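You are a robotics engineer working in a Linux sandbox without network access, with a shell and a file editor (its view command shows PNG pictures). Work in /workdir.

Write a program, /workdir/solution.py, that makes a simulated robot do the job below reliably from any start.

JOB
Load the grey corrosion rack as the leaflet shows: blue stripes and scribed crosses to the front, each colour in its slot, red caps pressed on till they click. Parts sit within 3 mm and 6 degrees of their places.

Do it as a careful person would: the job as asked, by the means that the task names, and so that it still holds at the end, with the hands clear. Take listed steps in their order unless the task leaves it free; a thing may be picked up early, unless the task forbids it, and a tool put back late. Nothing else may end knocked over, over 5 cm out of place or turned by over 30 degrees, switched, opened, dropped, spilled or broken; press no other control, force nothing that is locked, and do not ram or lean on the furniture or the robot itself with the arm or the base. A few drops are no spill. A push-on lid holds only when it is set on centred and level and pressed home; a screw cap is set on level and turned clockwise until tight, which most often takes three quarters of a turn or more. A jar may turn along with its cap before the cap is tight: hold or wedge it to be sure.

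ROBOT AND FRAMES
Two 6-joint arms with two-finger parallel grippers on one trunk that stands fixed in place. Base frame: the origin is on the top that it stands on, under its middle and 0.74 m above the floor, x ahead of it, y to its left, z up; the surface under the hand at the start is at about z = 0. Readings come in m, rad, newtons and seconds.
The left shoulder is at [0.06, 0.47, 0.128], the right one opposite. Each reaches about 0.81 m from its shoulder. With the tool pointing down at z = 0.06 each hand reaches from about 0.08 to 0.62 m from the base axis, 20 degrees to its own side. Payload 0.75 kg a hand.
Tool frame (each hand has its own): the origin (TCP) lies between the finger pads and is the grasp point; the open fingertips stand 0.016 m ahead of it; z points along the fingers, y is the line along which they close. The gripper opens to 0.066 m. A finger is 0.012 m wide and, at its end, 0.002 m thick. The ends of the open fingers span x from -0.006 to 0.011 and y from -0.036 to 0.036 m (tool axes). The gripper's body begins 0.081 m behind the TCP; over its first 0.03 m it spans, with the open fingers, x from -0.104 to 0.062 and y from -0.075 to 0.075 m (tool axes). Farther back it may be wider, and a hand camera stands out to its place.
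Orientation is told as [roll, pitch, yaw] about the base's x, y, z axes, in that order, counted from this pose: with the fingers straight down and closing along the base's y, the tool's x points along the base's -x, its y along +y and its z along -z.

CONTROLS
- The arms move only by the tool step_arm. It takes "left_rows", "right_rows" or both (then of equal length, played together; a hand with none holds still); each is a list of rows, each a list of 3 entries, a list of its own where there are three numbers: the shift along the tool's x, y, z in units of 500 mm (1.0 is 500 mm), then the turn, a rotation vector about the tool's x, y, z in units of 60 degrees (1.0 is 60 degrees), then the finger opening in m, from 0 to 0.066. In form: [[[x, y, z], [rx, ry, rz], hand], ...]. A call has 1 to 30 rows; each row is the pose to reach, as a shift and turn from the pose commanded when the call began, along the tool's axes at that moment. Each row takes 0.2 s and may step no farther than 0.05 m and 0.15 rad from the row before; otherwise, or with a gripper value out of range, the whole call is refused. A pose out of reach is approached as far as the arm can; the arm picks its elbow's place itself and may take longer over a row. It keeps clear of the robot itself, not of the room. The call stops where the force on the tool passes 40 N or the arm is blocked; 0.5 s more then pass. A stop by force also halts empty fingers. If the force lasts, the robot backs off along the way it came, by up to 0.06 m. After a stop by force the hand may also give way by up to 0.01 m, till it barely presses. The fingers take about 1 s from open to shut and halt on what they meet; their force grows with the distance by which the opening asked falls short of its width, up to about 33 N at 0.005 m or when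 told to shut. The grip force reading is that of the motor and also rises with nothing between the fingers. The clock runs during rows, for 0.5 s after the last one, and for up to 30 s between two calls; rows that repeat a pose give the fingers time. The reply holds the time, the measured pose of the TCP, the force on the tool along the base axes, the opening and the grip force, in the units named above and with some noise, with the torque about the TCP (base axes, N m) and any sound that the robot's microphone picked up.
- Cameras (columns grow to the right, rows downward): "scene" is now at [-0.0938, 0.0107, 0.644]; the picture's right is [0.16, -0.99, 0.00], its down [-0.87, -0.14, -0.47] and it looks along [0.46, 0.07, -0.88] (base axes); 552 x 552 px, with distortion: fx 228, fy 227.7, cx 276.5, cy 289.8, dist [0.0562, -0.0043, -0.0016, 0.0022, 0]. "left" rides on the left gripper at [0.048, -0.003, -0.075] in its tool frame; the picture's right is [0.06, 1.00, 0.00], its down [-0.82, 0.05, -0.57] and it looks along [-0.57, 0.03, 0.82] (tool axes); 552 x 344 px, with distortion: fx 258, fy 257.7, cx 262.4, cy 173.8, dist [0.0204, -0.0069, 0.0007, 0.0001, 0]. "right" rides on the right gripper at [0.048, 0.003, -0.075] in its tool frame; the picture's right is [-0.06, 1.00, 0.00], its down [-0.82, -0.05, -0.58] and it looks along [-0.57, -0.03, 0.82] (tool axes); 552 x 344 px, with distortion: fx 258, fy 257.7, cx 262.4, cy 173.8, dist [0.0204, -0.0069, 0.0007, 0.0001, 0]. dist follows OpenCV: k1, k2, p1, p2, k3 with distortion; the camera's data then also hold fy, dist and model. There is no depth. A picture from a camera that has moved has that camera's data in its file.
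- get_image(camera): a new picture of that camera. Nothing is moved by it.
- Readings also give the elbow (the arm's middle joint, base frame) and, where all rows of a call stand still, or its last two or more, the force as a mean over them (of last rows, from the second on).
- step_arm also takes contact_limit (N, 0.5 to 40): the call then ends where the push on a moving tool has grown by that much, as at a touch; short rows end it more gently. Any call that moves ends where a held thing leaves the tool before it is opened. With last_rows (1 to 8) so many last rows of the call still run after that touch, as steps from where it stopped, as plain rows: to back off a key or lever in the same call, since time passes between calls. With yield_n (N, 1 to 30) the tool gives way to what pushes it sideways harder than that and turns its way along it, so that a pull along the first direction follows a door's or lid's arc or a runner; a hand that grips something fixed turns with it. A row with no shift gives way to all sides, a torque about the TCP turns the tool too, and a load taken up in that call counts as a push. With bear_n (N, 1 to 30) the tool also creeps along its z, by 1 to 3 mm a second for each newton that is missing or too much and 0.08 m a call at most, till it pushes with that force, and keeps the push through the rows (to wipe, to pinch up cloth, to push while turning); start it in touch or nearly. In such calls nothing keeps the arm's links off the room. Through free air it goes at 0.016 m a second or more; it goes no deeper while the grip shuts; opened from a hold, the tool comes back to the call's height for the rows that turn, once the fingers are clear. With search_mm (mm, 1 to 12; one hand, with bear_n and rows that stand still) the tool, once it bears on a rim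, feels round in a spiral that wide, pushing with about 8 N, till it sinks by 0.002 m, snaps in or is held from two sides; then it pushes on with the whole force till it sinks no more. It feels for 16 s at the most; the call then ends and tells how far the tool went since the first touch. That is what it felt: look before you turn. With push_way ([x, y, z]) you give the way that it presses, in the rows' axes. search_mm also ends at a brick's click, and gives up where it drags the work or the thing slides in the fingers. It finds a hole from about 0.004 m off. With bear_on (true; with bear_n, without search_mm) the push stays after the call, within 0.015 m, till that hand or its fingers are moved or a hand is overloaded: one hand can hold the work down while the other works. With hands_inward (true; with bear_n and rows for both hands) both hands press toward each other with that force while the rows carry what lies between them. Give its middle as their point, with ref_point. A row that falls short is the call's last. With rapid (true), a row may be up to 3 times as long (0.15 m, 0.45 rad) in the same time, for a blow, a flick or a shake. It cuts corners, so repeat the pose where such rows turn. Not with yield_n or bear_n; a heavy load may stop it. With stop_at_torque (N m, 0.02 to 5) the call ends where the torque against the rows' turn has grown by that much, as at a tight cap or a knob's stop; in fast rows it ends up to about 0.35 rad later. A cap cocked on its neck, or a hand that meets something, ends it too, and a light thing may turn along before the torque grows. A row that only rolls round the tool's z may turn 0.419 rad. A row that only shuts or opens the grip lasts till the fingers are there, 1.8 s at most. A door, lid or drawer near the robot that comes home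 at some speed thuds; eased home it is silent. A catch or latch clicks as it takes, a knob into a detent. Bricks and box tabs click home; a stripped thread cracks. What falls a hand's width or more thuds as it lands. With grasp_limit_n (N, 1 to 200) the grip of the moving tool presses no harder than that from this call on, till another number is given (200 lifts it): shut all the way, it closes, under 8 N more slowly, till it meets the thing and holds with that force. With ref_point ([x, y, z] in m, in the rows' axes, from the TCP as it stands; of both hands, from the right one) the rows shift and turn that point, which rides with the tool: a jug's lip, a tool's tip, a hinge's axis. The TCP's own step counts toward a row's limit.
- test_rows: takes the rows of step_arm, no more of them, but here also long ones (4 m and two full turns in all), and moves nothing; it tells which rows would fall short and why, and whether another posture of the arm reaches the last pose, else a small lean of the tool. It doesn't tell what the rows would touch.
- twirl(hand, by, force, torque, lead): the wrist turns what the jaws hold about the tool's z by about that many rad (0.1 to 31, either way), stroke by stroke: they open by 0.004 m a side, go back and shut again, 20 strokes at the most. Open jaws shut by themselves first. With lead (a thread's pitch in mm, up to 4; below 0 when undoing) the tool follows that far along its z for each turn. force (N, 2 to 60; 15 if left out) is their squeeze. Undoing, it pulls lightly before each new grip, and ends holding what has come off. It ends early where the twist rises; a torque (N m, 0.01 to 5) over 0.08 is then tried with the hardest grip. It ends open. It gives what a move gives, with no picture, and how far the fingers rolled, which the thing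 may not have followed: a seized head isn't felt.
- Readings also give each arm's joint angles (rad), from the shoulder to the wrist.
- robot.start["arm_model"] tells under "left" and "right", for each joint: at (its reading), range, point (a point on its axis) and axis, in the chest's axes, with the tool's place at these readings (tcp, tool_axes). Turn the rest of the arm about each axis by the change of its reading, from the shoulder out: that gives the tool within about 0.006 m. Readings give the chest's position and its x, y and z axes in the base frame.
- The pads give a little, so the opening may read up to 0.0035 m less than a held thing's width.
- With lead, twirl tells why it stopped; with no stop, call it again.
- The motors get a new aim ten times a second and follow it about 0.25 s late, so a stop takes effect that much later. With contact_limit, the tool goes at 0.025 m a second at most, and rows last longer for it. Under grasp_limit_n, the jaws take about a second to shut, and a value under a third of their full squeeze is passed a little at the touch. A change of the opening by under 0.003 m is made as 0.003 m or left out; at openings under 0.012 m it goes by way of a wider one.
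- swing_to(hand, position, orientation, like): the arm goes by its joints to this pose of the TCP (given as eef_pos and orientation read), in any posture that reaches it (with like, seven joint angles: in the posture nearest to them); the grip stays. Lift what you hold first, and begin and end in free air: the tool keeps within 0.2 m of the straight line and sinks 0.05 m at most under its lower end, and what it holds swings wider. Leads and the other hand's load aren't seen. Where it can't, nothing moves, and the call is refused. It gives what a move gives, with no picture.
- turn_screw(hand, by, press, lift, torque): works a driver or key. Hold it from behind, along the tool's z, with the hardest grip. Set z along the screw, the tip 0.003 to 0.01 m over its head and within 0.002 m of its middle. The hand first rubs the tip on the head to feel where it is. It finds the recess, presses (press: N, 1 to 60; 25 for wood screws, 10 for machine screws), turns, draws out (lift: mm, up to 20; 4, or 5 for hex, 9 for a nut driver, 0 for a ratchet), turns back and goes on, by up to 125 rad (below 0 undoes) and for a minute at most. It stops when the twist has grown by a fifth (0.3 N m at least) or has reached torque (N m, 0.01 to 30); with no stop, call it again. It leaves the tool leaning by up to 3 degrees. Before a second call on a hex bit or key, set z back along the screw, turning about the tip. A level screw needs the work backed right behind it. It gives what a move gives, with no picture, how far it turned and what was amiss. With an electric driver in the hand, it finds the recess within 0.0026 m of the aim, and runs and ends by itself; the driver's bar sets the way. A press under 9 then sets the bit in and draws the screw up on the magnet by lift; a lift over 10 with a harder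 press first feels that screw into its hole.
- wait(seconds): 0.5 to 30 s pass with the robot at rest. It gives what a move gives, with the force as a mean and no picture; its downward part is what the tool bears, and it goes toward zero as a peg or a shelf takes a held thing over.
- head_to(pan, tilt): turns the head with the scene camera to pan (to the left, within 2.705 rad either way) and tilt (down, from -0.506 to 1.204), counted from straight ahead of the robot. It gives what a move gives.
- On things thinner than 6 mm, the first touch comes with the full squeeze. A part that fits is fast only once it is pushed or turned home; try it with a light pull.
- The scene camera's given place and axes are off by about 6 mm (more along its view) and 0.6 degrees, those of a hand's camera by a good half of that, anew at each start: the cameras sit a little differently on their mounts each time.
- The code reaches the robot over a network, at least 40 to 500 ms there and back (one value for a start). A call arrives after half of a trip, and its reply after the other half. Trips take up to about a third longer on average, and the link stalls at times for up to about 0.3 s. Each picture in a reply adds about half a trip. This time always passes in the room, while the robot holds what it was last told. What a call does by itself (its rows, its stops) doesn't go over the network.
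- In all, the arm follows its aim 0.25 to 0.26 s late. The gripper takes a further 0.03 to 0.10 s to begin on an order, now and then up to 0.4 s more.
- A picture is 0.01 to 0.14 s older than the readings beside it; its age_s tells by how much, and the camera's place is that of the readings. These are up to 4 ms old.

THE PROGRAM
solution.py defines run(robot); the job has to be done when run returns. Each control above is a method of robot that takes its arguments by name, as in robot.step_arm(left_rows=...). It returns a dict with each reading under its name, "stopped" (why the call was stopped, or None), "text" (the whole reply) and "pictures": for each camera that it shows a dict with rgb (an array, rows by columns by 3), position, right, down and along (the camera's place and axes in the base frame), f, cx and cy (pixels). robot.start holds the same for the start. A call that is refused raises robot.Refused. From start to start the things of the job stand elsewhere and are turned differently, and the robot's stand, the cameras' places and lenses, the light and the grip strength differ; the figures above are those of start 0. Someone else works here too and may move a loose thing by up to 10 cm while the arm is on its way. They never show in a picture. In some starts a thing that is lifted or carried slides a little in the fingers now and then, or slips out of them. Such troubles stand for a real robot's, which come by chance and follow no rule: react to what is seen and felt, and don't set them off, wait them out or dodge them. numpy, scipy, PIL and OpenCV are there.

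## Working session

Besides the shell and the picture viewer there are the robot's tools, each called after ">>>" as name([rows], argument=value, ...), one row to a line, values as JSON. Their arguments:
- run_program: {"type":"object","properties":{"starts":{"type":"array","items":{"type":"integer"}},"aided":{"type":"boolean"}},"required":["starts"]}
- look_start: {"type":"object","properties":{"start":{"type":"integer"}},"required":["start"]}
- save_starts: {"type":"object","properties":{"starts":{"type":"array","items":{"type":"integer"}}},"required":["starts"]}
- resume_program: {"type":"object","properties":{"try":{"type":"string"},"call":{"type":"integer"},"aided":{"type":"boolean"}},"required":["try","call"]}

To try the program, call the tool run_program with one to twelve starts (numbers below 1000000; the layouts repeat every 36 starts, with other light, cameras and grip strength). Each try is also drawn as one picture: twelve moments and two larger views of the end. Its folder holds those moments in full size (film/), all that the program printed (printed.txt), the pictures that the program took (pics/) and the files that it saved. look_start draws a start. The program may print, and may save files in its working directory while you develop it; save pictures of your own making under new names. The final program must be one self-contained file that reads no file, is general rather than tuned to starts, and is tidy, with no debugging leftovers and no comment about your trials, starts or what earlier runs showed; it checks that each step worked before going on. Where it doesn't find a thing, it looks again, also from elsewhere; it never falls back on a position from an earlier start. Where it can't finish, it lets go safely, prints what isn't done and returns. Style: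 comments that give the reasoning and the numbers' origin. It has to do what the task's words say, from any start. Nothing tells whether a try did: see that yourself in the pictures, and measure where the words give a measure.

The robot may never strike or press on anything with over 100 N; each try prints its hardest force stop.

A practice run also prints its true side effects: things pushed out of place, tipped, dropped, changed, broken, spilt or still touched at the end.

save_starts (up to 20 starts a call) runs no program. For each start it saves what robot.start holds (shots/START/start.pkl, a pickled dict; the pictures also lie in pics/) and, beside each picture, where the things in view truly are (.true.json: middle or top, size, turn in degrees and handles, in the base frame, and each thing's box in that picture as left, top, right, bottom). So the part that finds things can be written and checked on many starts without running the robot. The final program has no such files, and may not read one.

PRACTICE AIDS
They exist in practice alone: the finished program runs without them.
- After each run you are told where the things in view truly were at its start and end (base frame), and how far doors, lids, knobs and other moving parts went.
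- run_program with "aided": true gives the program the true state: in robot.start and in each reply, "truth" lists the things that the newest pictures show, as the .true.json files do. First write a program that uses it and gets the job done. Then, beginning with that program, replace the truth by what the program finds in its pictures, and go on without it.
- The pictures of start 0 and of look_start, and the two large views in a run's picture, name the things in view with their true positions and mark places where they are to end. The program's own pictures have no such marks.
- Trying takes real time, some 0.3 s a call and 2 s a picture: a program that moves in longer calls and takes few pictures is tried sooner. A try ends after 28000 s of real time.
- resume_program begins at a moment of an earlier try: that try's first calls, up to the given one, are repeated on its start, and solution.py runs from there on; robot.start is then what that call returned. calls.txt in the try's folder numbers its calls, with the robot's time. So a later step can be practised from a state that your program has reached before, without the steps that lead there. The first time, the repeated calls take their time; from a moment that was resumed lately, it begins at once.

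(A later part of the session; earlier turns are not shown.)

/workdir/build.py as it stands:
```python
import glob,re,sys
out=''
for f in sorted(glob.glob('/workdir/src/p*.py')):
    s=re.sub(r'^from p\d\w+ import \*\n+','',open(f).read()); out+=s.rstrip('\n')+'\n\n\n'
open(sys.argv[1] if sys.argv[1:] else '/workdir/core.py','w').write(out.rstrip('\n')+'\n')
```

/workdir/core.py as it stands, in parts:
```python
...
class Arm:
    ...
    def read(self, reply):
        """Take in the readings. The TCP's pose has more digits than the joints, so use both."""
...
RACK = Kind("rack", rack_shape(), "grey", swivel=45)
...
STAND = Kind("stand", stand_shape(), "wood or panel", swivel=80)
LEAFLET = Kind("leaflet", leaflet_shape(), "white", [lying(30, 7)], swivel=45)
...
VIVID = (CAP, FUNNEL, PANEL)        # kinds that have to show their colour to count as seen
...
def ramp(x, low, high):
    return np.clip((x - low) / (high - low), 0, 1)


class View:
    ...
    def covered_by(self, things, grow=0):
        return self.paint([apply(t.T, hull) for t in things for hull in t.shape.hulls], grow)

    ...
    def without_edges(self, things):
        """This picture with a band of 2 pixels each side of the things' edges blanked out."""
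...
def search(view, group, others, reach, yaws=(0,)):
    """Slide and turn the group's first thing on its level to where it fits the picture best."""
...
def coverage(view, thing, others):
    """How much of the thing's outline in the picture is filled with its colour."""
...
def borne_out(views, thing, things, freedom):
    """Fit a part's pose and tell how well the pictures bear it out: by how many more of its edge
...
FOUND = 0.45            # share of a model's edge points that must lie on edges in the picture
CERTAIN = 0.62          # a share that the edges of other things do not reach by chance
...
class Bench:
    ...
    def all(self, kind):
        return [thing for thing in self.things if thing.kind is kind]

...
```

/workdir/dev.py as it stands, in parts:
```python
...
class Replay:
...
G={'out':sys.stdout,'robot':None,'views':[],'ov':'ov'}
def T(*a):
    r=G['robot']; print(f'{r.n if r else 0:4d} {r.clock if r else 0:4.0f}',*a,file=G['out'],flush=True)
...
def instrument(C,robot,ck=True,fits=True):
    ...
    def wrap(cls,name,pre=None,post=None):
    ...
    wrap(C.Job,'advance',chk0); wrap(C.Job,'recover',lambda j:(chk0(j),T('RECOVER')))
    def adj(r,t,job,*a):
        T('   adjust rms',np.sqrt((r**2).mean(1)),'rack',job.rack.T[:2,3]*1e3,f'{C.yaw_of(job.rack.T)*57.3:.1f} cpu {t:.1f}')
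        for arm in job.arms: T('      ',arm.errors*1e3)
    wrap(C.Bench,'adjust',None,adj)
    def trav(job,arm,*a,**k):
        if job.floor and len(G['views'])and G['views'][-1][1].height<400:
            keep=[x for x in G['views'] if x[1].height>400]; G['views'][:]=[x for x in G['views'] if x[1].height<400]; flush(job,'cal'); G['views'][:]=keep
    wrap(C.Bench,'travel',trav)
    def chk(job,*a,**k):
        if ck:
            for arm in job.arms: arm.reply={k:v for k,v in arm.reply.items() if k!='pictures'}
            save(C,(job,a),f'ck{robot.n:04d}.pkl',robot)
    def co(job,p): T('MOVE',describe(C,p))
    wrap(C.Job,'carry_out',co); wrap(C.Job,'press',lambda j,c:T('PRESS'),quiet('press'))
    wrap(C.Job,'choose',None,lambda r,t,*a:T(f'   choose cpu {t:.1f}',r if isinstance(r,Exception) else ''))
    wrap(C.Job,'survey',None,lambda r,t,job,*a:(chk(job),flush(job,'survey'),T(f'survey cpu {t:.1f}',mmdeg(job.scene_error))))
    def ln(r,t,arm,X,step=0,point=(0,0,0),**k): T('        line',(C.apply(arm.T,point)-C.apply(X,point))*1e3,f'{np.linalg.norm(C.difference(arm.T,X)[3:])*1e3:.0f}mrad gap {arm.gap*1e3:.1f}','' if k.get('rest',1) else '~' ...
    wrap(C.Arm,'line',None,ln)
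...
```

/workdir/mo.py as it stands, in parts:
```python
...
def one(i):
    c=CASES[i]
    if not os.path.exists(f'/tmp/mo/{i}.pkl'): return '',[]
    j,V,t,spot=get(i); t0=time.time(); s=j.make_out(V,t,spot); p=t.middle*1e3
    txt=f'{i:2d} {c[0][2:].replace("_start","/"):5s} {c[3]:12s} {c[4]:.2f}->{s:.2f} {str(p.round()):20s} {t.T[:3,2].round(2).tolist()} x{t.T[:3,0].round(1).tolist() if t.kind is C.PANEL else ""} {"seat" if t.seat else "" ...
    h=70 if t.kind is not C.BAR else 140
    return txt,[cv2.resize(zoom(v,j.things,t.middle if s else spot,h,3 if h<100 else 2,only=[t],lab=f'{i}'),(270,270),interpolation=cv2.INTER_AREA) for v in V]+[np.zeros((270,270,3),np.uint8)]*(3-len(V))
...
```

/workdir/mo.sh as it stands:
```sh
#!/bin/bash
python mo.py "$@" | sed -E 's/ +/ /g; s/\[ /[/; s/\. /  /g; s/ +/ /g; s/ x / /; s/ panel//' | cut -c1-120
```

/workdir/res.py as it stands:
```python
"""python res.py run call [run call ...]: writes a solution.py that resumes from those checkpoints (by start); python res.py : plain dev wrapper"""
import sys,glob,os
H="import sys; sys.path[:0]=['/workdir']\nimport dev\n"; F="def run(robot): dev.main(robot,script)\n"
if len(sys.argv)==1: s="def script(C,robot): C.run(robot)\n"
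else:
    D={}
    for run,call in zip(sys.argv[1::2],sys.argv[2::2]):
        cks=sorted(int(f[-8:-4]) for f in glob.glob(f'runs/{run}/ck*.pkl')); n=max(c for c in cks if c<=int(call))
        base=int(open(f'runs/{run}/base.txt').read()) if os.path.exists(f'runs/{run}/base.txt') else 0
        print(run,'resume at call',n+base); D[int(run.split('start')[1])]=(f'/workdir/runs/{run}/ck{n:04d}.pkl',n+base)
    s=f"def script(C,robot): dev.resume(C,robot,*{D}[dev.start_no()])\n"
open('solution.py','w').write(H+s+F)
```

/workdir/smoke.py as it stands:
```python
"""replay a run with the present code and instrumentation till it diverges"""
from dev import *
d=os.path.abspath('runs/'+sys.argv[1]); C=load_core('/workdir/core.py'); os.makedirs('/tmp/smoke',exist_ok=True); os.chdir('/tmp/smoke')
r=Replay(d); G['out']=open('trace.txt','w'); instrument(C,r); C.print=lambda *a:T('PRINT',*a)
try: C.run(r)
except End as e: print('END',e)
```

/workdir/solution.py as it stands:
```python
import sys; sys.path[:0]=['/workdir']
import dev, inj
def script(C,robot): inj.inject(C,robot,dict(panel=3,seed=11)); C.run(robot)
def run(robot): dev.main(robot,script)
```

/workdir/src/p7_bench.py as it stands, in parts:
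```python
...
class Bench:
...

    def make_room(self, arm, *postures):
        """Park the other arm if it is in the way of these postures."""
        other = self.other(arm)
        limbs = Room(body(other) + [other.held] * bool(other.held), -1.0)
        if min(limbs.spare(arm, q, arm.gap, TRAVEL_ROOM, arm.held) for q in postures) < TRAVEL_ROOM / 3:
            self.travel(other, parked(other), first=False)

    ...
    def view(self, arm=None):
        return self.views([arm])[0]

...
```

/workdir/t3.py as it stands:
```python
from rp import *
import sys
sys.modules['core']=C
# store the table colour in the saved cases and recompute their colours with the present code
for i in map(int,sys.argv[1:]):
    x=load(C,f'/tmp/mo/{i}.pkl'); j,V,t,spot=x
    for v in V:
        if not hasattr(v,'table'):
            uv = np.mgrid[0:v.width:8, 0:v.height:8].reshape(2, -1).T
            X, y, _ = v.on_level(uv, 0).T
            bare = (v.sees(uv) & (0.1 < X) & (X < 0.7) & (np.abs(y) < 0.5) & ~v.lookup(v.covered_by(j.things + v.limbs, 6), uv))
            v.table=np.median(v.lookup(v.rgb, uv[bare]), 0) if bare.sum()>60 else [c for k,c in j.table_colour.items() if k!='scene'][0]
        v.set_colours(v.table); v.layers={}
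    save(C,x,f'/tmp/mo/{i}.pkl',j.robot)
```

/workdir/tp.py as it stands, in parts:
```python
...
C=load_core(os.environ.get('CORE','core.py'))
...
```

```bash
cd /workdir && python pa.py <<'E'
@@ 7
        # Edges that other things account for are no evidence for this one.
        unexplained = [view.without_edges([t for t in self.things if t is not thing]) for view in views]
====
@@ 7
            gain, share = borne_out(unexplained, thing, self.things, freedom)
====
            gain, share = borne_out(views, thing, self.things, freedom)
@@ 5
    alike = view.covered_by([t for t in others if t.colour == thing.colour or t.kind is LEAFLET], 1)
====
    dark = (RACK, STAND) * (thing.colour == "black")
    alike = view.covered_by([t for t in others if t.colour == thing.colour or t.kind in (LEAFLET, *dark)], 1)
E
grep -n "anyhow = " -A4 src/p7_bench.py | head -8; B="14 15 24 26 41 42 43 51 59 69 85 86 90 91 93 94 95 96 103 104 106"; ./mo.sh $B | tee v/mo_black3.txt
```

```text
525:        anyhow = [*haunts.values(), *resting, *locate(views, thing, self.things, spot, haunts.values())]
526-
527-
528-        def weigh(T, freedom):
529-            thing.T = T
14 5/15 black 0.82->0.69 [324 420 21.] [0.87, 0.2, -0.45] x[-0.4, -0.1, -0.9] moved 3 12s
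15 5/15 black 0.70->0.56 [290 459 53.] [0.21, -0.89, 0.41] x[0.8, 0.4, 0.4] moved 15 11s
24 5/16 black 0.38->0.69 [297 355 63.] [-0.06, -0.21, 0.98] x[1.0, -0.2, 0.0] seat askew moved 13 13s
26 5/16 black 0.70->0.67 [295 346 59.] [-0.08, -0.6, 0.8] x[1.0, -0.2, -0.0] seat askew moved 1 12s
41 5/18 black 0.82->0.00 [376 309 1.] [-0.62, -0.79, 0.0] x[0.0, 0.0, 1.0] moved 73 14s
42 5/18 black 0.37->0.52 [372 361 71.] [0.15, 0.96, 0.24] x[-0.9, 0.2, -0.3] moved 35 13s
43 5/18 black 0.25->0.89 [369 379 59.] [-0.01, -0.25, 0.97] x[1.0, -0.1, -0.0] moved 70 12s
51 5/19 black 0.47->0.78 [264 336 51.] [0.0, 0.0, 1.0] x[0.9, 0.4, -0.0] seat moved 1 15s
59 5/20 black 0.26->0.58 [276 210 56.] [0.08, -0.83, 0.55] x[1.0, 0.2, 0.2] seat askew moved 20 14s
69 5/21 black 0.49->0.00 [244 286 1.] [0.93, 0.36, -0.0] x[0.0, -0.0, -1.0] moved 71 16s
85 7/77 black 0.32->0.89 [415 404 1.] [0.99, 0.15, 0.0] x[0.0, -0.0, -1.0] moved 0 15s
86 7/77 black 0.70->0.92 [415 404 1.] [0.99, 0.15, 0.0] x[0.0, 0.0, -1.0] moved 128 12s
90 7/80 black 0.77->0.77 [340 394 69.] [0.04, -0.0, 1.0] x[1.0, -0.0, -0.0] moved 0 14s
91 7/80 black 0.69->0.53 [337 474 60.] [-0.15, -0.19, 0.97] x[1.0, -0.0, 0.2] seat askew moved 3 13s
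93 7/80 black 0.00->0.32 [274 296 -1.] [0.04, -1.0, 0.03] x[0.0, -0.0, -1.0] moved 136 12s
94 7/80 black 0.55->0.40 [403 212 22.] [0.01, 1.0, -0.05] x[0.0, 0.0, 1.0] moved 59 13s
95 7/80 black 0.59->0.53 [320 163 50.] [-0.0, -1.0, 0.0] x[1.0, -0.0, 0.2] moved 41 13s
96 7/80 black 0.56->0.46 [402 211 24.] [0.01, 1.0, -0.06] x[0.0, 0.1, 1.0] moved 57 13s
103 7/74 black 0.47->0.46 [273 310 50.] [-0.28, -0.93, 0.26] x[1.0, -0.3, 0.1] moved 8 14s
104 7/74 black 0.66->0.59 [277 391 52.] [0.0, -0.0, 1.0] x[1.0, -0.2, -0.0] seat moved 0 12s
106 7/83 black 0.00->0.69 [233 267 58.] [-0.24, -0.53, 0.81] x[0.9, -0.4, 0.0] seat askew moved 61 12s
```

```bash
cd /workdir && python pa.py <<'E'
@@ 7
haunts.values())]


====
haunts.values())]

@@ 5
    dark = (RACK, STAND) * (thing.colour == "black")
    alike = view.covered_by([t for t in others if t.colour == thing.colour or t.kind in (LEAFLET, *dark)], 1)
====
    if thing.colour == "black":
        # The rack and the stand's trough are nearly as dark, so in front of them it tells little.
        image = np.where(view.covered_by([t for t in others if t.kind in (RACK, STAND)]), image.clip(None, 0.3), image)
    alike = view.covered_by([t for t in others if t.colour == thing.colour or t.kind is LEAFLET], 1)
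E
B="14 15 24 26 41 42 43 51 59 69 85 86 90 91 93 94 95 96 103 104 106"; ./mo.sh $B | tee v/mo_black4.txt
```

```text
14 5/15 black 0.82->0.69 [324 420 20.] [0.87, 0.19, -0.45] x[-0.4, -0.1, -0.9] moved 3 12s
15 5/15 black 0.70->0.71 [276 456 50.] [0.2, -0.89, 0.41] x[1.0, 0.2, -0.1] moved 1 12s
24 5/16 black 0.38->0.75 [297 355 63.] [-0.05, -0.21, 0.98] x[1.0, -0.2, 0.0] seat askew moved 13 13s
26 5/16 black 0.70->0.67 [294 345 58.] [-0.1, -0.59, 0.8] x[1.0, -0.2, 0.0] seat askew moved 0 12s
41 5/18 black 0.82->0.83 [327 334 47.] [-0.9, 0.14, 0.41] x[0.4, -0.1, 0.9] moved 2 14s
42 5/18 black 0.37->0.81 [366 380 60.] [-0.02, -0.25, 0.97] x[1.0, -0.1, -0.0] seat askew moved 14 12s
43 5/18 black 0.25->0.90 [369 379 59.] [-0.01, -0.25, 0.97] x[1.0, -0.1, -0.0] moved 70 12s
51 5/19 black 0.47->0.77 [264 336 51.] [0.0, 0.0, 1.0] x[0.9, 0.4, -0.0] seat moved 1 15s
59 5/20 black 0.26->0.68 [273 210 55.] [0.08, -0.83, 0.55] x[1.0, 0.1, 0.1] seat askew moved 20 14s
69 5/21 black 0.49->0.88 [249 252 32.] [-0.78, -0.63, 0.0] x[0.0, 0.0, 1.0] moved 44 16s
85 7/77 black 0.32->0.86 [415 404 1.] [0.99, 0.15, 0.0] x[0.0, -0.0, -1.0] moved 0 15s
86 7/77 black 0.70->0.92 [415 404 1.] [0.99, 0.15, 0.0] x[0.0, 0.0, -1.0] moved 128 12s
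90 7/80 black 0.77->0.78 [340 394 69.] [0.05, 0.0, 1.0] x[1.0, -0.0, -0.0] moved 0 14s
91 7/80 black 0.69->0.69 [335 475 58.] [-0.07, -0.22, 0.97] x[1.0, -0.0, 0.1] seat askew moved 0 12s
93 7/80 black 0.00->0.89 [316 395 32.] [-1.0, 0.04, 0.01] x[0.0, -0.0, 1.0] moved 47 12s
94 7/80 black 0.55->0.51 [320 179 50.] [-0.0, -1.0, 0.01] x[1.0, -0.0, 0.2] moved 40 12s
95 7/80 black 0.59->0.54 [320 172 50.] [-0.0, -1.0, 0.01] x[1.0, -0.0, 0.2] moved 39 13s
96 7/80 black 0.56->0.47 [321 182 45.] [0.0, 1.0, -0.0] x[1.0, -0.0, 0.2] moved 35 13s
103 7/74 black 0.47->0.70 [265 310 72.] [-0.17, 0.05, 0.98] x[1.0, -0.1, 0.2] moved 18 14s
104 7/74 black 0.66->0.65 [277 391 52.] [0.0, -0.0, 1.0] x[1.0, -0.2, -0.0] seat moved 0 12s
106 7/83 black 0.00->0.69 [233 267 58.] [-0.24, -0.53, 0.81] x[0.9, -0.4, 0.0] seat askew moved 61 12s
```

```bash
cd /workdir && python pa.py <<'E'
@@ 4
        c["black"] = np.maximum(c["black"], ramp(-light, 0.4, 0.75) * ramp(-np.hypot(u, v), -0.36, -0.26) * (1 - c["panel"]))
====
        sheen = ramp(-light, 0.4, 0.75) * ramp(-np.hypot(u, v), -0.36, -0.26) * ramp(u, -0.15, -0.05)
        c["black"] = np.maximum(c["black"], sheen)
@@ 5
        mask = view.unexplained(others)
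====
        mask = view.unexplained(others)
    if thing.colour == "black":
        mask &= (view.colours["panel"] > 0.5) | ~view.covered_by([t for t in others if t.kind is RACK])
@@ 7
        if share < FOUND or thing.kind in VIVID and coverage(view, thing, self.things) < 0.25:
====
        # In full glare a black panel shows no colour at all.
        needs_colour = thing.kind in VIVID and not (thing.colour == "black" and share > CERTAIN)
        if share < FOUND or needs_colour and coverage(view, thing, self.things) < 0.25:
E
python - <<'E'
import re
s=open('/workdir/dev.py').read()
if 'make_room' not in s:
    s=s.replace("    wrap(C.Bench,'travel',trav)\n","    wrap(C.Bench,'travel',trav)\n    wrap(C.Bench,'make_room',lambda j,arm,*a:G.__setitem__('mr',robot.n),lambda r,t,j,arm,*a:robot.n!=G['mr'] and T('   MADE ROOM for',arm.hand))\n")
    open('/workdir/dev.py','w').write(s)
E
python build.py; python smoke.py 024_start12; ./tpa.sh 0 | tail -3; B="15 24 59 69 85 93 103 106"; python t3.py $B; ./mo.sh $B; python res.py 047_start77 659 047_start80 726
```

```text
END 79 wanted swing_to None
0 rR2 rR1 cR4 cR2 tL2 tR0 fL1 fR1 bL3 bL1 pL3 pL1 pL1 pL3 pL0 pL0 pL1 pL1 cpu 33
15 5/15 black 0.70->0.70 [276 456 50.] [0.21, -0.89, 0.41] x[1.0, 0.2, -0.1] moved 2 12s
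24 5/16 black 0.38->0.76 [297 355 63.] [-0.05, -0.21, 0.98] x[1.0, -0.2, 0.0] seat askew moved 13 14s
59 5/20 black 0.26->0.67 [273 210 55.] [0.08, -0.83, 0.55] x[1.0, 0.1, 0.1] seat askew moved 20 13s
69 5/21 black 0.49->0.88 [249 252 32.] [-0.78, -0.63, 0.0] x[0.0, 0.0, 1.0] moved 44 13s
85 7/77 black 0.32->0.86 [415 404 1.] [0.99, 0.15, 0.0] x[0.0, -0.0, -1.0] moved 0 13s
93 7/80 black 0.00->0.89 [316 395 32.] [-1.0, 0.04, 0.01] x[0.0, -0.0, 1.0] moved 47 14s
103 7/74 black 0.47->0.69 [265 310 72.] [-0.17, 0.05, 0.98] x[1.0, -0.1, 0.2] moved 18 12s
106 7/83 black 0.00->0.70 [233 267 58.] [-0.24, -0.53, 0.81] x[0.9, -0.4, 0.0] seat askew moved 61 12s
047_start77 resume at call 659
047_start80 resume at call 726
```

```bash
cd /workdir && cat solution.py && ls runs | tail -4
```

```text
import sys; sys.path[:0]=['/workdir']
import dev
def script(C,robot): dev.resume(C,robot,*{77: ('/workdir/runs/047_start77/ck0659.pkl', 659), 80: ('/workdir/runs/047_start80/ck0726.pkl', 726)}[dev.start_no()])
def run(robot): dev.main(robot,script)
047_start74
047_start77
047_start80
047_start83
```

>>> resume_program(try="047_start77", call=659)

```text
start 77: the program ran to its end; ended at 1479 s after 241 calls; force stops 0; side effects: none; picture: runs/048_start77/film.png
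truly, at the start (base frame, m): slotted bar middle [0.428, 0.42, 0.011], turned -91.0 degrees; slotted bar middle [0.535, 0.497, 0.011], turned 66.0 degrees; scribed panel middle [0.355, 0.496, 0.051], turned -102.0 degrees; scribed panel middle [0.293, 0.509, 0.051], turned -102.0 degrees; scribed panel middle [0.331, 0.378, 0.051], turned -102.0 degrees; scribed panel middle [0.268, 0.391, 0.051], turned -102.0 degrees; scribed panel middle [0.319, 0.32, 0.051], turned -102.0 degrees; scribed panel middle [0.256, 0.333, 0.051], turned -102.0 degrees; scribed panel middle [0.343, 0.437, 0.051], turned -102.0 degrees; scribed panel middle [0.281, 0.45, 0.051], turned -102.0 degrees; rod sample middle [0.219, -0.224, 0.057], turned -95.0 degrees; measuring tube middle [0.385, -0.166, 0.06], turned -95.0 degrees; fog funnel middle [0.311, -0.405, 0.036], turned 118.0 degrees; rod sample middle [0.214, -0.274, 0.057], turned -95.0 degrees; measuring tube middle [0.376, -0.262, 0.06], turned -95.0 degrees; masking cap middle [0.213, -0.105, 0.018], turned -148.0 degrees
truly, at the end (base frame, m): slotted bar middle [0.288, 0.095, 0.034], turned -90.0 degrees; slotted bar middle [0.354, 0.095, 0.034], turned -90.0 degrees; scribed panel middle [0.363, 0.065, 0.064], turned -90.0 degrees; scribed panel middle [0.363, 0.005, 0.064], turned -90.0 degrees; scribed panel middle [0.297, 0.065, 0.064], turned -90.0 degrees; scribed panel middle [0.297, 0.004, 0.064], turned -90.0 degrees; scribed panel middle [0.364, 0.185, 0.064], turned -90.0 degrees; scribed panel middle [0.363, 0.125, 0.064], turned -90.0 degrees; scribed panel middle [0.297, 0.185, 0.064], turned -90.0 degrees; scribed panel middle [0.297, 0.125, 0.064], turned -90.0 degrees; rod sample middle [0.43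, 0.06, 0.07], turned -88.0 degrees; measuring tube middle [0.43, 0.207, 0.073], turned 179.0 degrees; fog funnel middle [0.43, 0.207, 0.12], turned -151.0 degrees; rod sample middle [0.43, 0.13, 0.07], turned -179.0 degrees; measuring tube middle [0.43, -0.017, 0.073], turned -89.0 degrees; fog funnel middle [0.43, -0.017, 0.12], turned -29.0 degrees
Trying again, as the black panel has slid in the fingers. x1; The rack is loaded. x1
```

>>> resume_program(try="047_start80", call=726)

```text
start 80: the program ran to its end; ended at 1581 s after 101 calls; force stops 0; side effects: none; picture: runs/049_start80/film.png
truly, at the start (base frame, m): slotted bar middle [0.41, 0.428, 0.011], turned -93.0 degrees; slotted bar middle [0.517, 0.342, 0.011], turned -94.0 degrees; scribed panel middle [0.341, 0.482, 0.051], turned -88.0 degrees; scribed panel middle [0.277, 0.48, 0.051], turned -88.0 degrees; scribed panel middle [0.346, 0.362, 0.051], turned -88.0 degrees; scribed panel middle [0.282, 0.36, 0.051], turned -88.0 degrees; scribed panel middle [0.348, 0.302, 0.051], turned -88.0 degrees; scribed panel middle [0.284, 0.3, 0.051], turned -88.0 degrees; scribed panel middle [0.343, 0.422, 0.051], turned -88.0 degrees; scribed panel middle [0.279, 0.42, 0.051], turned -88.0 degrees; rod sample middle [0.307, -0.27, 0.057], turned -92.0 degrees; measuring tube middle [0.47, -0.203, 0.06], turned -92.0 degrees; fog funnel middle [0.157, -0.316, 0.036], turned -169.0 degrees; rod sample middle [0.305, -0.32, 0.057], turned -92.0 degrees; measuring tube middle [0.466, -0.299, 0.06], turned -92.0 degrees; fog funnel middle [0.371, -0.343, 0.046], turned 0.0 degrees
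truly, at the end (base frame, m): slotted bar middle [0.288, 0.095, 0.034], turned -90.0 degrees; slotted bar middle [0.354, 0.095, 0.034], turned -90.0 degrees; scribed panel middle [0.364, 0.064, 0.064], turned -90.0 degrees; scribed panel middle [0.364, 0.005, 0.064], turned -90.0 degrees; scribed panel middle [0.297, 0.064, 0.064], turned -90.0 degrees; scribed panel middle [0.364, 0.125, 0.064], turned -90.0 degrees; scribed panel middle [0.364, 0.184, 0.064], turned -90.0 degrees; scribed panel middle [0.297, 0.004, 0.064], turned -90.0 degrees; scribed panel middle [0.297, 0.185, 0.064], turned -90.0 degrees; scribed panel middle [0.297, 0.125, 0.064], turned -90.0 degrees; rod sample middle [0.43, 0.13, 0.07], turned 15.0 degrees; measuring tube middle [0.43, -0.017, 0.073], turned -75.0 degrees; fog funnel middle [0.43, 0.207, 0.12], turned -32.0 degrees; rod sample middle [0.43, 0.06, 0.07], turned -45.0 degrees; measuring tube middle [0.43, 0.207, 0.073], turned -59.0 degrees; fog funnel middle [0.43, -0.017, 0.12], turned 15.0 degrees
Trying again, as the black panel has slid in the fingers. x1; The rack is loaded. x1
```

```bash
cd /workdir && cat ends.py build.py && grep -h "MADE ROOM\|PRINT\|MOVE.*black" runs/048_start77/trace.txt runs/049_start80/trace.txt | cut -c1-150; sed -n 60,190p src/p1_geometry.py; sed -n 1,150p src/p3_things.py
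```

```text
"""ends.py RUNPREFIX : last pictures of both hands (the review) for each try"""
import sys,glob,cv2,numpy as np
ims=[]
for d in sorted(glob.glob(f'runs/{sys.argv[1]}_start*')):
    f=sorted(glob.glob(d+'/pics/*_left.png'),key=lambda x:int(x.split('/')[-1].split('_')[0]))[-1]
    im=cv2.imread(f)[::-1,::-1][20:300,96:456].copy(); cv2.putText(im,d.split('start')[1],(4,20),0,.7,(0,255,255),2); ims.append(im)
ims+=[ims[0]*0]*(-len(ims)%4); cv2.imwrite('v/a.png',np.vstack([np.hstack(ims[k:k+4]) for k in range(0,len(ims),4)]))
import glob,re,sys
out=''
for f in sorted(glob.glob('/workdir/src/p*.py')):
    s=re.sub(r'^from p\d\w+ import \*\n+','',open(f).read()); out+=s.rstrip('\n')+'\n\n\n'
open(sys.argv[1] if sys.argv[1:] else '/workdir/core.py','w').write(out.rstrip('\n')+'\n')
   0    0 MOVE left black panel [348. 421.  90.] -> [352.  66.  29.] cost 0.7 (g0.0 pick 0.0 put 0.7) slant 0 cam low open 28 depth 9 q 0 [-0.9  0.7  
   4 1054 PRINT Trying again, as the black panel has slid in the fingers.
  40 1151 MOVE left black panel [357. 496.  14.] -> [352.  66.  29.] cost 0.9 (g0.0 pick 0.2 put 0.7) slant 0 cam high open 28 depth 9 q [ 0.1 -0.1  2
 204 1400 MOVE left black panel [377. 398.   1.] -> [286. 186.  30.] cost 7.7 (g5.5 pick 0.8 put 1.4) slant 90 cam low open 64 depth 9 q [-0.2  0.3  1
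 241 1479 PRINT The rack is loaded.
  14 1370 MOVE left black panel [354. 393.  32.] -> [345. 302.  14.] cost 8.4 (g5.5 pick 1.1 put 1.8) slant 90 cam low open 64 depth 17 q [-0.3 -0.2  
  35 1435 PRINT Trying again, as the black panel has slid in the fingers.
  36 1438 MOVE left black panel [353. 303.  59.] -> [346. 301.  14.] cost 1.2 (g0.0 pick 0.0 put 1.2) slant 82 cam low open 64 depth 17 q 0 [-1.2  0.3
  58 1482 MOVE left black panel [345. 301.  13.] -> [282. 184.  29.] cost 0.7 (g0.2 pick 0.1 put 0.3) slant 20 cam low open 28 depth 15 q [-0.3 -0.   
 101 1581 PRINT The rack is loaded.
def inv(T):
    return pose(T[:3, :3].T, -T[:3, :3].T @ T[:3, 3])


def apply(T, points):
    return np.asarray(points) @ T[:3, :3].T + T[:3, 3]


def shifted(T, step):
    """T moved by a step that is given in the base frame."""
    return pose(T[:3, :3], T[:3, 3] + step)


def nudged(T, x):
    """T moved by x = (shift, rotation vector), both in T's own axes."""
    return T @ pose(rot_of(x[3:6]), x[:3])


def difference(A, B):
    """The x for which nudged(A, x) is B."""
    E = inv(A) @ B
    return np.r_[E[:3, 3], vector_of(E[:3, :3])]


def spread(shift, turn):
    """Expected sizes of a difference of poses, given in mm and degrees."""
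    return np.r_[np.broadcast_to(shift, 3) * MM, np.broadcast_to(turn, 3) * DEG]


def exceeds(x, shift, turn):
    """Is this difference of poses more than so many mm or degrees?"""
    return np.linalg.norm(x[:3]) > shift * MM or np.linalg.norm(x[3:]) > turn * DEG


def yaw_of(T):
    return np.arctan2(-T[0, 1], T[1, 1])


def heading(v):
    return np.arctan2(v[1], v[0])


def unit(v):
    return np.asarray(v) / (np.linalg.norm(v) + 1e-12)


def angle(u, v):
    return np.arccos(np.clip(unit(u) @ unit(v), -1, 1))


# ----------------------------------------------------------------------------------------------
# The arms' kinematics. Lengths and ranges are those of robot.start["arm_model"]. Of the seven
# joint readings the third never moves; the signs below make both arms follow the same formulas.
# ----------------------------------------------------------------------------------------------

SIDE = {"left": 1, "right": -1}
JOINT_SIGN = {"left": np.array([-1, 1, 1, -1, 1, -1]), "right": np.ones(6)}
JOINT_LOW = np.array([-3.054, -1.815, 0.035, -3.054, -1.833, -3.054])
JOINT_HIGH = np.array([3.054, 1.222, 3.107, 3.054, 2.199, 3.054])
UPPER_ARM = np.array([0.06, 0.0, 0.3])
FOREARM, WRIST_TO_TCP = 0.3, 0.1998
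FINGERS_DOWN = np.diag([-1.0, 1.0, -1.0])


def shoulder(hand):
    return np.array([0.06, 0.47 * SIDE[hand], 0.128])


def chain(hand, q):
    """The TCP's pose, and a point and the axis of each joint."""
    base = shoulder(hand)
    R1 = rot_z(q[0])
    R2 = R1 @ rot_y(q[1])
    R3 = R2 @ rot_y(q[2])
    R5 = R3 @ rot_z(q[3]) @ rot_y(q[4])
    elbow = base + R2 @ UPPER_ARM
    wrist = elbow + R3[:, 2] * FOREARM
    tcp = pose(R5 @ rot_z(q[5]), wrist + R5[:, 2] * WRIST_TO_TCP)
    return (tcp, np.array([base, base, elbow, wrist, wrist, wrist]),
            np.array([UP, R2[:, 1], R3[:, 1], R3[:, 2], R5[:, 1], R5[:, 2]]))


def forward(hand, q):
    return chain(hand, q)[0]


def jacobian(hand, q):
    tcp, points, axes = chain(hand, q)
    return np.vstack([np.cross(axes, tcp[:3, 3] - points).T, axes.T])


def postures(hand, T):
    """The two elbow-up joint sets (wrist bent either way) that reach T, limits not checked."""
    wrist = T[:3, 3] - T[:3, 2] * WRIST_TO_TCP - shoulder(hand)
    out, upper = np.hypot(wrist[0], wrist[1]), np.linalg.norm(UPPER_ARM)
    cosine = (wrist @ wrist - upper ** 2 - FOREARM ** 2) / (2 * upper * FOREARM)
    if abs(cosine) > 1:
        return []
    bend, crank = np.arccos(cosine), np.arctan2(UPPER_ARM[0], UPPER_ARM[2])
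    q1 = np.arctan2(wrist[1], wrist[0])
    q2 = (np.arctan2(out, wrist[2]) - crank
          - np.arctan2(FOREARM * np.sin(bend), upper + FOREARM * cosine))
    M = (rot_z(q1) @ rot_y(q2 + bend + crank)).T @ T[:3, :3]
    return [np.array([q1, q2, bend + crank, np.arctan2(s * M[1, 2], s * M[0, 2]),
                      s * np.arccos(np.clip(M[2, 2], -1, 1)),
                      np.arctan2(s * M[2, 1], -s * M[2, 0])]) for s in (1, -1)]


def tool_pose(p, yaw=0.0, tilt=0.0, spin=0.0):
    """Fingers down, then tilted to point towards the direction yaw, then spun about themselves."""
    return pose(rot_z(yaw) @ rot_y(-tilt) @ FINGERS_DOWN @ rot_z(spin), p)


def gravity_torque(hand, q, load=0.0):
    """Torque on each joint from a load (kg) and the links (masses published for this arm type)."""
    tcp, points, axes = chain(hand, q)
    base, elbow, wrist = points[0], points[2], points[3]
    links = [(0.79, base + 0.68 * (elbow - base)), (0.32, elbow + 0.35 * (wrist - elbow)),
             (0.41, elbow + 0.84 * (wrist - elbow)), (0.115, wrist + 0.047 * tcp[:3, 2]),
             (0.85, wrist + 0.125 * tcp[:3, 2] - 0.017 * tcp[:3, 0]), (load, tcp[:3, 3])]
    torque = np.zeros(6)
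    for n, (mass, centre) in enumerate(links, 2):
        lever = centre - points[:n]
        torque[:n] += 9.81 * mass * (lever[:, 0] * axes[:n, 1] - lever[:, 1] * axes[:n, 0])
    return torque
from p2_arm import *


# ----------------------------------------------------------------------------------------------
# Models of the things. All sizes were measured in close-up pictures and are written in mm.
# A thing's frame: z up from its foot, x to its rear, y to its left.
# ----------------------------------------------------------------------------------------------

class Shape:
    """Boxes and upright cones, with points sampled along the edges that show in a picture."""

    def __init__(self, step=3):
        self.step = step
        self.points, self.tangents = np.zeros((0, 3)), np.zeros((0, 3))
        self.boxes, self.cones = [], []

    def _add(self, points, tangents):
        self.points = np.vstack([self.points, points * MM])
        self.tangents = np.vstack([self.tangents, tangents])
        return self

    def line(self, a, b):
        a, b = np.array(a, float), np.array(b, float)
        n = max(1, round(np.linalg.norm(b - a) / self.step))
        return self._add(a + (np.arange(n)[:, None] + 0.5) / n * (b - a), [unit(b - a)] * n)

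    def rectangle(self, x0, x1, y0, y1, z):
        corners = [(x0, y0, z), (x1, y0, z), (x1, y1, z), (x0, y1, z)]
        for k in range(4):
            self.line(corners[k - 1], corners[k])
        return self

    def ring(self, x, y, z, r):
        a = np.linspace(0, 2 * np.pi, int(np.clip(2.5 * r, 10, 48)), endpoint=False)
        c, s = np.cos(a), np.sin(a)
        return self._add(np.c_[x + r * c, y + r * s, z + 0 * a], np.c_[-s, c, 0 * a])

    def box(self, x0, x1, y0, y1, z0, z1, edges=True):
        self.boxes.append(np.array([[x0, y0, z0], [x1, y1, z1]]) * MM)
        if edges:
            self.rectangle(x0, x1, y0, y1, z0).rectangle(x0, x1, y0, y1, z1)
            for x in (x0, x1):
                for y in (y0, y1):
                    self.line((x, y, z0), (x, y, z1))
        return self

    def cone(self, x, y, z0, r0, z1, r1=None):
        self.cones.append(np.array([x, y, z0, r0, z1, r0 if r1 is None else r1]) * MM)
        return self

    def socket(self, x, y, z0, z1, outer, inner):
        self.cone(x, y, z0, outer, z1).ring(x, y, z0, outer)
        return self.ring(x, y, z1, outer).ring(x, y, z1, inner)

    def finish(self):
        """Work out the corner points of each solid, and a ball round them all."""
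        a = np.linspace(0, 2 * np.pi, 16, endpoint=False)
        self.hulls = [np.array(np.meshgrid(*box.T)).reshape(3, -1).T for box in self.boxes]
        for x, y, z0, r0, z1, r1 in self.cones:
            self.hulls.append(np.vstack([np.c_[x + r * np.cos(a), y + r * np.sin(a), z + 0 * a]
                                         for r, z in ((r0, z0), (r1, z1))]))
        self.corners = np.vstack(self.hulls)
        self.middle = (self.corners.min(0) + self.corners.max(0)) / 2
        self.radius = np.linalg.norm(self.corners - self.middle, axis=1).max()
        return self

    def surface(self, step):
        """Points spread over the faces, at most `step` apart."""
        spread = lambda a, b: np.linspace(a, b, int(np.ceil(abs(b - a) / step)) + 1)
        found = []
        for low, high in self.boxes:
            grid = np.array(list(product(*map(spread, low, high))))
            found.append(grid[((grid == low) | (grid == high)).any(1)])
        for x, y, z0, r0, z1, r1 in self.cones:
            for z in spread(z0, z1):
                r = np.interp(z, (z0, z1), (r0, r1))
                a = spread(0, 2 * np.pi * r)[1:] / r
                found.append(np.c_[x + r * np.cos(a), y + r * np.sin(a), z + 0 * a])
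        return np.vstack(found)

    def edges(self, eye):
        """The fixed edges and the cones' outlines as seen from eye."""
        points, tangents = [self.points], [self.tangents]
        for x, y, z0, r0, z1, r1 in self.cones:
            way = eye[:2] - (x, y)
            cosine = (r0 + (r1 - r0) * (eye[2] - z0) / (z1 - z0)) / (np.hypot(*way) + 1e-9)
            n = round((z1 - z0) / (min(self.step, 3) * MM))
            if abs(cosine) < 1 and n > 0:
                for a in np.arctan2(way[1], way[0]) + np.arccos(cosine) * np.array([1, -1]):
                    low = np.array([x + r0 * np.cos(a), y + r0 * np.sin(a), z0])
                    high = np.array([x + r1 * np.cos(a), y + r1 * np.sin(a), z1])
                    points.append(low + (np.arange(n)[:, None] + 0.5) / n * (high - low))
                    tangents.append([unit(high - low)] * n)
        return np.vstack(points), np.vstack(tangents)

    def hides(self, points, eye, skin=0.3 * MM):
        """Which points lie behind a solid. The skin lets a solid's own edges show."""
        ray = eye - points
        ray[np.abs(ray) < 1e-9] = 1e-9
        hidden = np.zeros(len(points), bool)
        for low, high in self.boxes:
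            a, b = (low + skin - points) / ray, (high - skin - points) / ray
            hidden |= np.minimum(a, b).max(1).clip(0) < np.maximum(a, b).min(1).clip(None, 1)
        for x, y, z0, r0, z1, r1 in self.cones:
            a, b = (z0 + skin - points[:, 2]) / ray[:, 2], (z1 - skin - points[:, 2]) / ray[:, 2]
            t0, t1 = np.minimum(a, b).clip(0), np.maximum(a, b).clip(None, 1)
            slope, off = (r1 - r0) / (z1 - z0), points[:, :2] - (x, y)
            r, dr = r0 - skin + slope * (points[:, 2] - z0), slope * ray[:, 2]
            A, B = (ray[:, :2] ** 2).sum(1) - dr * dr, (off * ray[:, :2]).sum(1) - r * dr
            t = np.array([t0, t1, np.clip(-B / (A + 1e-15), t0, t1)])
            hidden |= (t0 < t1) & (((A * t + 2 * B) * t).min(0) + (off ** 2).sum(1) < r * r)
        return hidden

    def distance(self, points):
        """Distance of each point from the nearest solid, below 0 inside."""
        beyond = [np.maximum(low - points, points - high) for low, high in self.boxes]
        for x, y, z0, r0, z1, r1 in self.cones:
            z, slope = points[:, 2], (r1 - r0) / (z1 - z0)
            out = np.hypot(points[:, 0] - x, points[:, 1] - y) - r0 - slope * (z.clip(z0, z1) - z0)
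            beyond.append(np.stack([out / np.hypot(1, slope), z0 - z, z - z1], 1))
        beyond = np.array(beyond)
        return (np.sqrt((beyond.clip(0) ** 2).sum(2)) + beyond.max(2).clip(None, 0)).min(0)


RACK_TOP, TRAY_TOP = 23, 10
ROD_SEATS = [(70.2, 35), (70.2, -35)]
TUBE_SEATS = [(70.2, 112), (70.2, -112)]
REAR_BAR_X, FRONT_BAR_X, PEG_Y = -5.8, -71.8, 127
SLOT_Y = [90, 30, -30, -90]                                    # from the left, on bars and stand
TRAY_TUBES = [(82, 48), (82, -48)]
TRAY_FUNNELS = [(-4.3, 48), (-4.3, -48)]
TRAY_RODS = [(-79.6, -25), (-79.6, -74.5)]
STAND_ROWS = [32, -32]


def rack_shape():
    shape = Shape(5).box(-104.8, 104.8, -155, 155, 0, RACK_TOP - 1, edges=False)
    shape.rectangle(-104.8, 104.8, -155, 155, RACK_TOP - 0.8)       # middle of the 2 mm chamfer
    for x in (REAR_BAR_X, FRONT_BAR_X):
        for y in (PEG_Y, -PEG_Y):
            shape.cone(x, y, RACK_TOP, 4, 48.8).cone(x, y, 48.8, 4, 51.8, 2.7)
            shape.ring(x, y, RACK_TOP + 0.3, 4).ring(x, y, 51.8, 2.7)
    for x, y in ROD_SEATS:
        shape.socket(x, y, RACK_TOP + 0.3, 48.7, 11.35, 6.4)
    for x, y in TUBE_SEATS:
        shape.socket(x, y, RACK_TOP + 0.3, 50.8, 17.2, 12.4)
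    return shape


def tray_shape():
```

```bash
cd /workdir && python - <<'E'
import re,ast,collections
s=open('core.py').read(); t=ast.parse(s)
names=collections.Counter(re.findall(r'[A-Za-z_]\w*',re.sub(r'#.*|"""[\s\S]*?"""','',s)))
defs=[n.name for n in ast.walk(t) if isinstance(n,(ast.FunctionDef,ast.ClassDef))]+[x.id for n in t.body if isinstance(n,ast.Assign) for tt in n.targets for x in ast.walk(tt) if isinstance(x,ast.Name)]
print('unused',[d for d in defs if names[d]<2])
attrs=set(re.findall(r'self\.(\w+)',s)); print('attrs once',[a for a in attrs if names[a]<2])
for f in ast.walk(t):
    if isinstance(f,ast.FunctionDef):
        st=collections.Counter(n.id for n in ast.walk(f) if isinstance(n,ast.Name) and isinstance(n.ctx,ast.Store)); ld={n.id for n in ast.walk(f) if isinstance(n,ast.Name) and isinstance(n.ctx,ast.Load)}
        u=[k for k in list(st)+[a.arg for a in f.args.args] if k not in ld and k not in('_','self')]
        if u: print('unused local',f.name,u)
L=s.split('\n'); print(len(L),'>120:',sum(len(l)>120 for l in L),'>110:',sum(len(l)>110 for l in L))
for i,l in enumerate(L):
    if len(l)>120: print(i+1,len(l),l.strip()[:200])
print('triple blank',[i+1 for i in range(len(L)-3) if L[i]==L[i+1]==L[i+2]==''])
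print([ (i+1,l.strip()[:90]) for i,l in enumerate(L) if re.search(r'(#|""").*\b(trial|start \d|earlier run|debug|TODO|practice|tries|run \d)',l,re.I)])
print([c for c in re.findall(r'c\["([\w ]+)"\] =',s) if s.count('"%s"'%c)<2])
E
```

```text
unused ['run', '__str__']
attrs once []
3001 >120: 14 >110: 65
1236 122 grids = [np.where(inside, -0.5, votes(view, thing, others, points) if thing.kind in VIVID else 0.0) for view in views]
1267 125 yield from (pose(turns[k] * flip, middles[k]) @ at(*-shape.middle) for flip in FLIPS[:4 - 2 * thing.kind.turned])
1374 122 (front, middle, rear), blue = ([samples(view, image, bar, slots + (x, 0, 0), others + view.limbs) for x in (-7, 0, 7)]
1670 122 if spare < 0 or not share and room.spare(arm, q, grasp.grip.width * MM, 0, least=-FINGER_ROOM) < -FINGER_ROOM:
1684 128 if min(room.gap(skin + way * s, 2 * MM) for s in np.linspace(0.005, length, 8)) < min(room.gap(skin, 2 * MM), 1.9 * MM):
1741 125 ends = [(seat, False)] if held else [(seat, False), (source, True)] if source else [(self.here, True), (seat, False)]
1851 126 if stay and angle(middle - eye, arm.T[:3, :3] @ SIGHT) < 0.25 and np.linalg.norm(middle - eye) < 1.2 * max(distances):
2238 121 for _, spot in sorted(found, key=lambda f: np.linalg.norm((f[1] - last)[:2]) - 0.15 * f[0])[:3 + len(spots)]:
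2255 123 if self.face(arm, spot[None], (0.26, 0.32), 70) and follow_up(discover(self.view(arm), thing, self.things, 5)):
2429 126 return fit(views, [thing], self.things, home @ at(z=thing.seat.home.depth / 2), spread(shift, turn), expected=home)[0]
2698 133 drift += np.linalg.lstsq(J, np.r_[(apply(arm.T, tip) - spot) * (1, 1, 0), vector_of(arm.T[:3, :3] @ R.T)], rcond=None)[0]
2793 126 cost = np.hypot(*(self.rack.middle - (x, y, 0))[:2]) + 0.3 * np.hypot(*(thing.middle - (x, y, 0))[:2])
2794 133 found.append((cost + 0.1 * (rest[2, 2] < 0.9), Seat(kind, carrier, inv(carrier.T) @ T if carrier else T, 0)))
2889 125 options = [(cost + 30 * np.linalg.norm(step) + 2 * sum(angle(step, s) < 0.3 for s in thing.shoved), arm, q, step)
triple blank [626, 1767]
[]
[]
```

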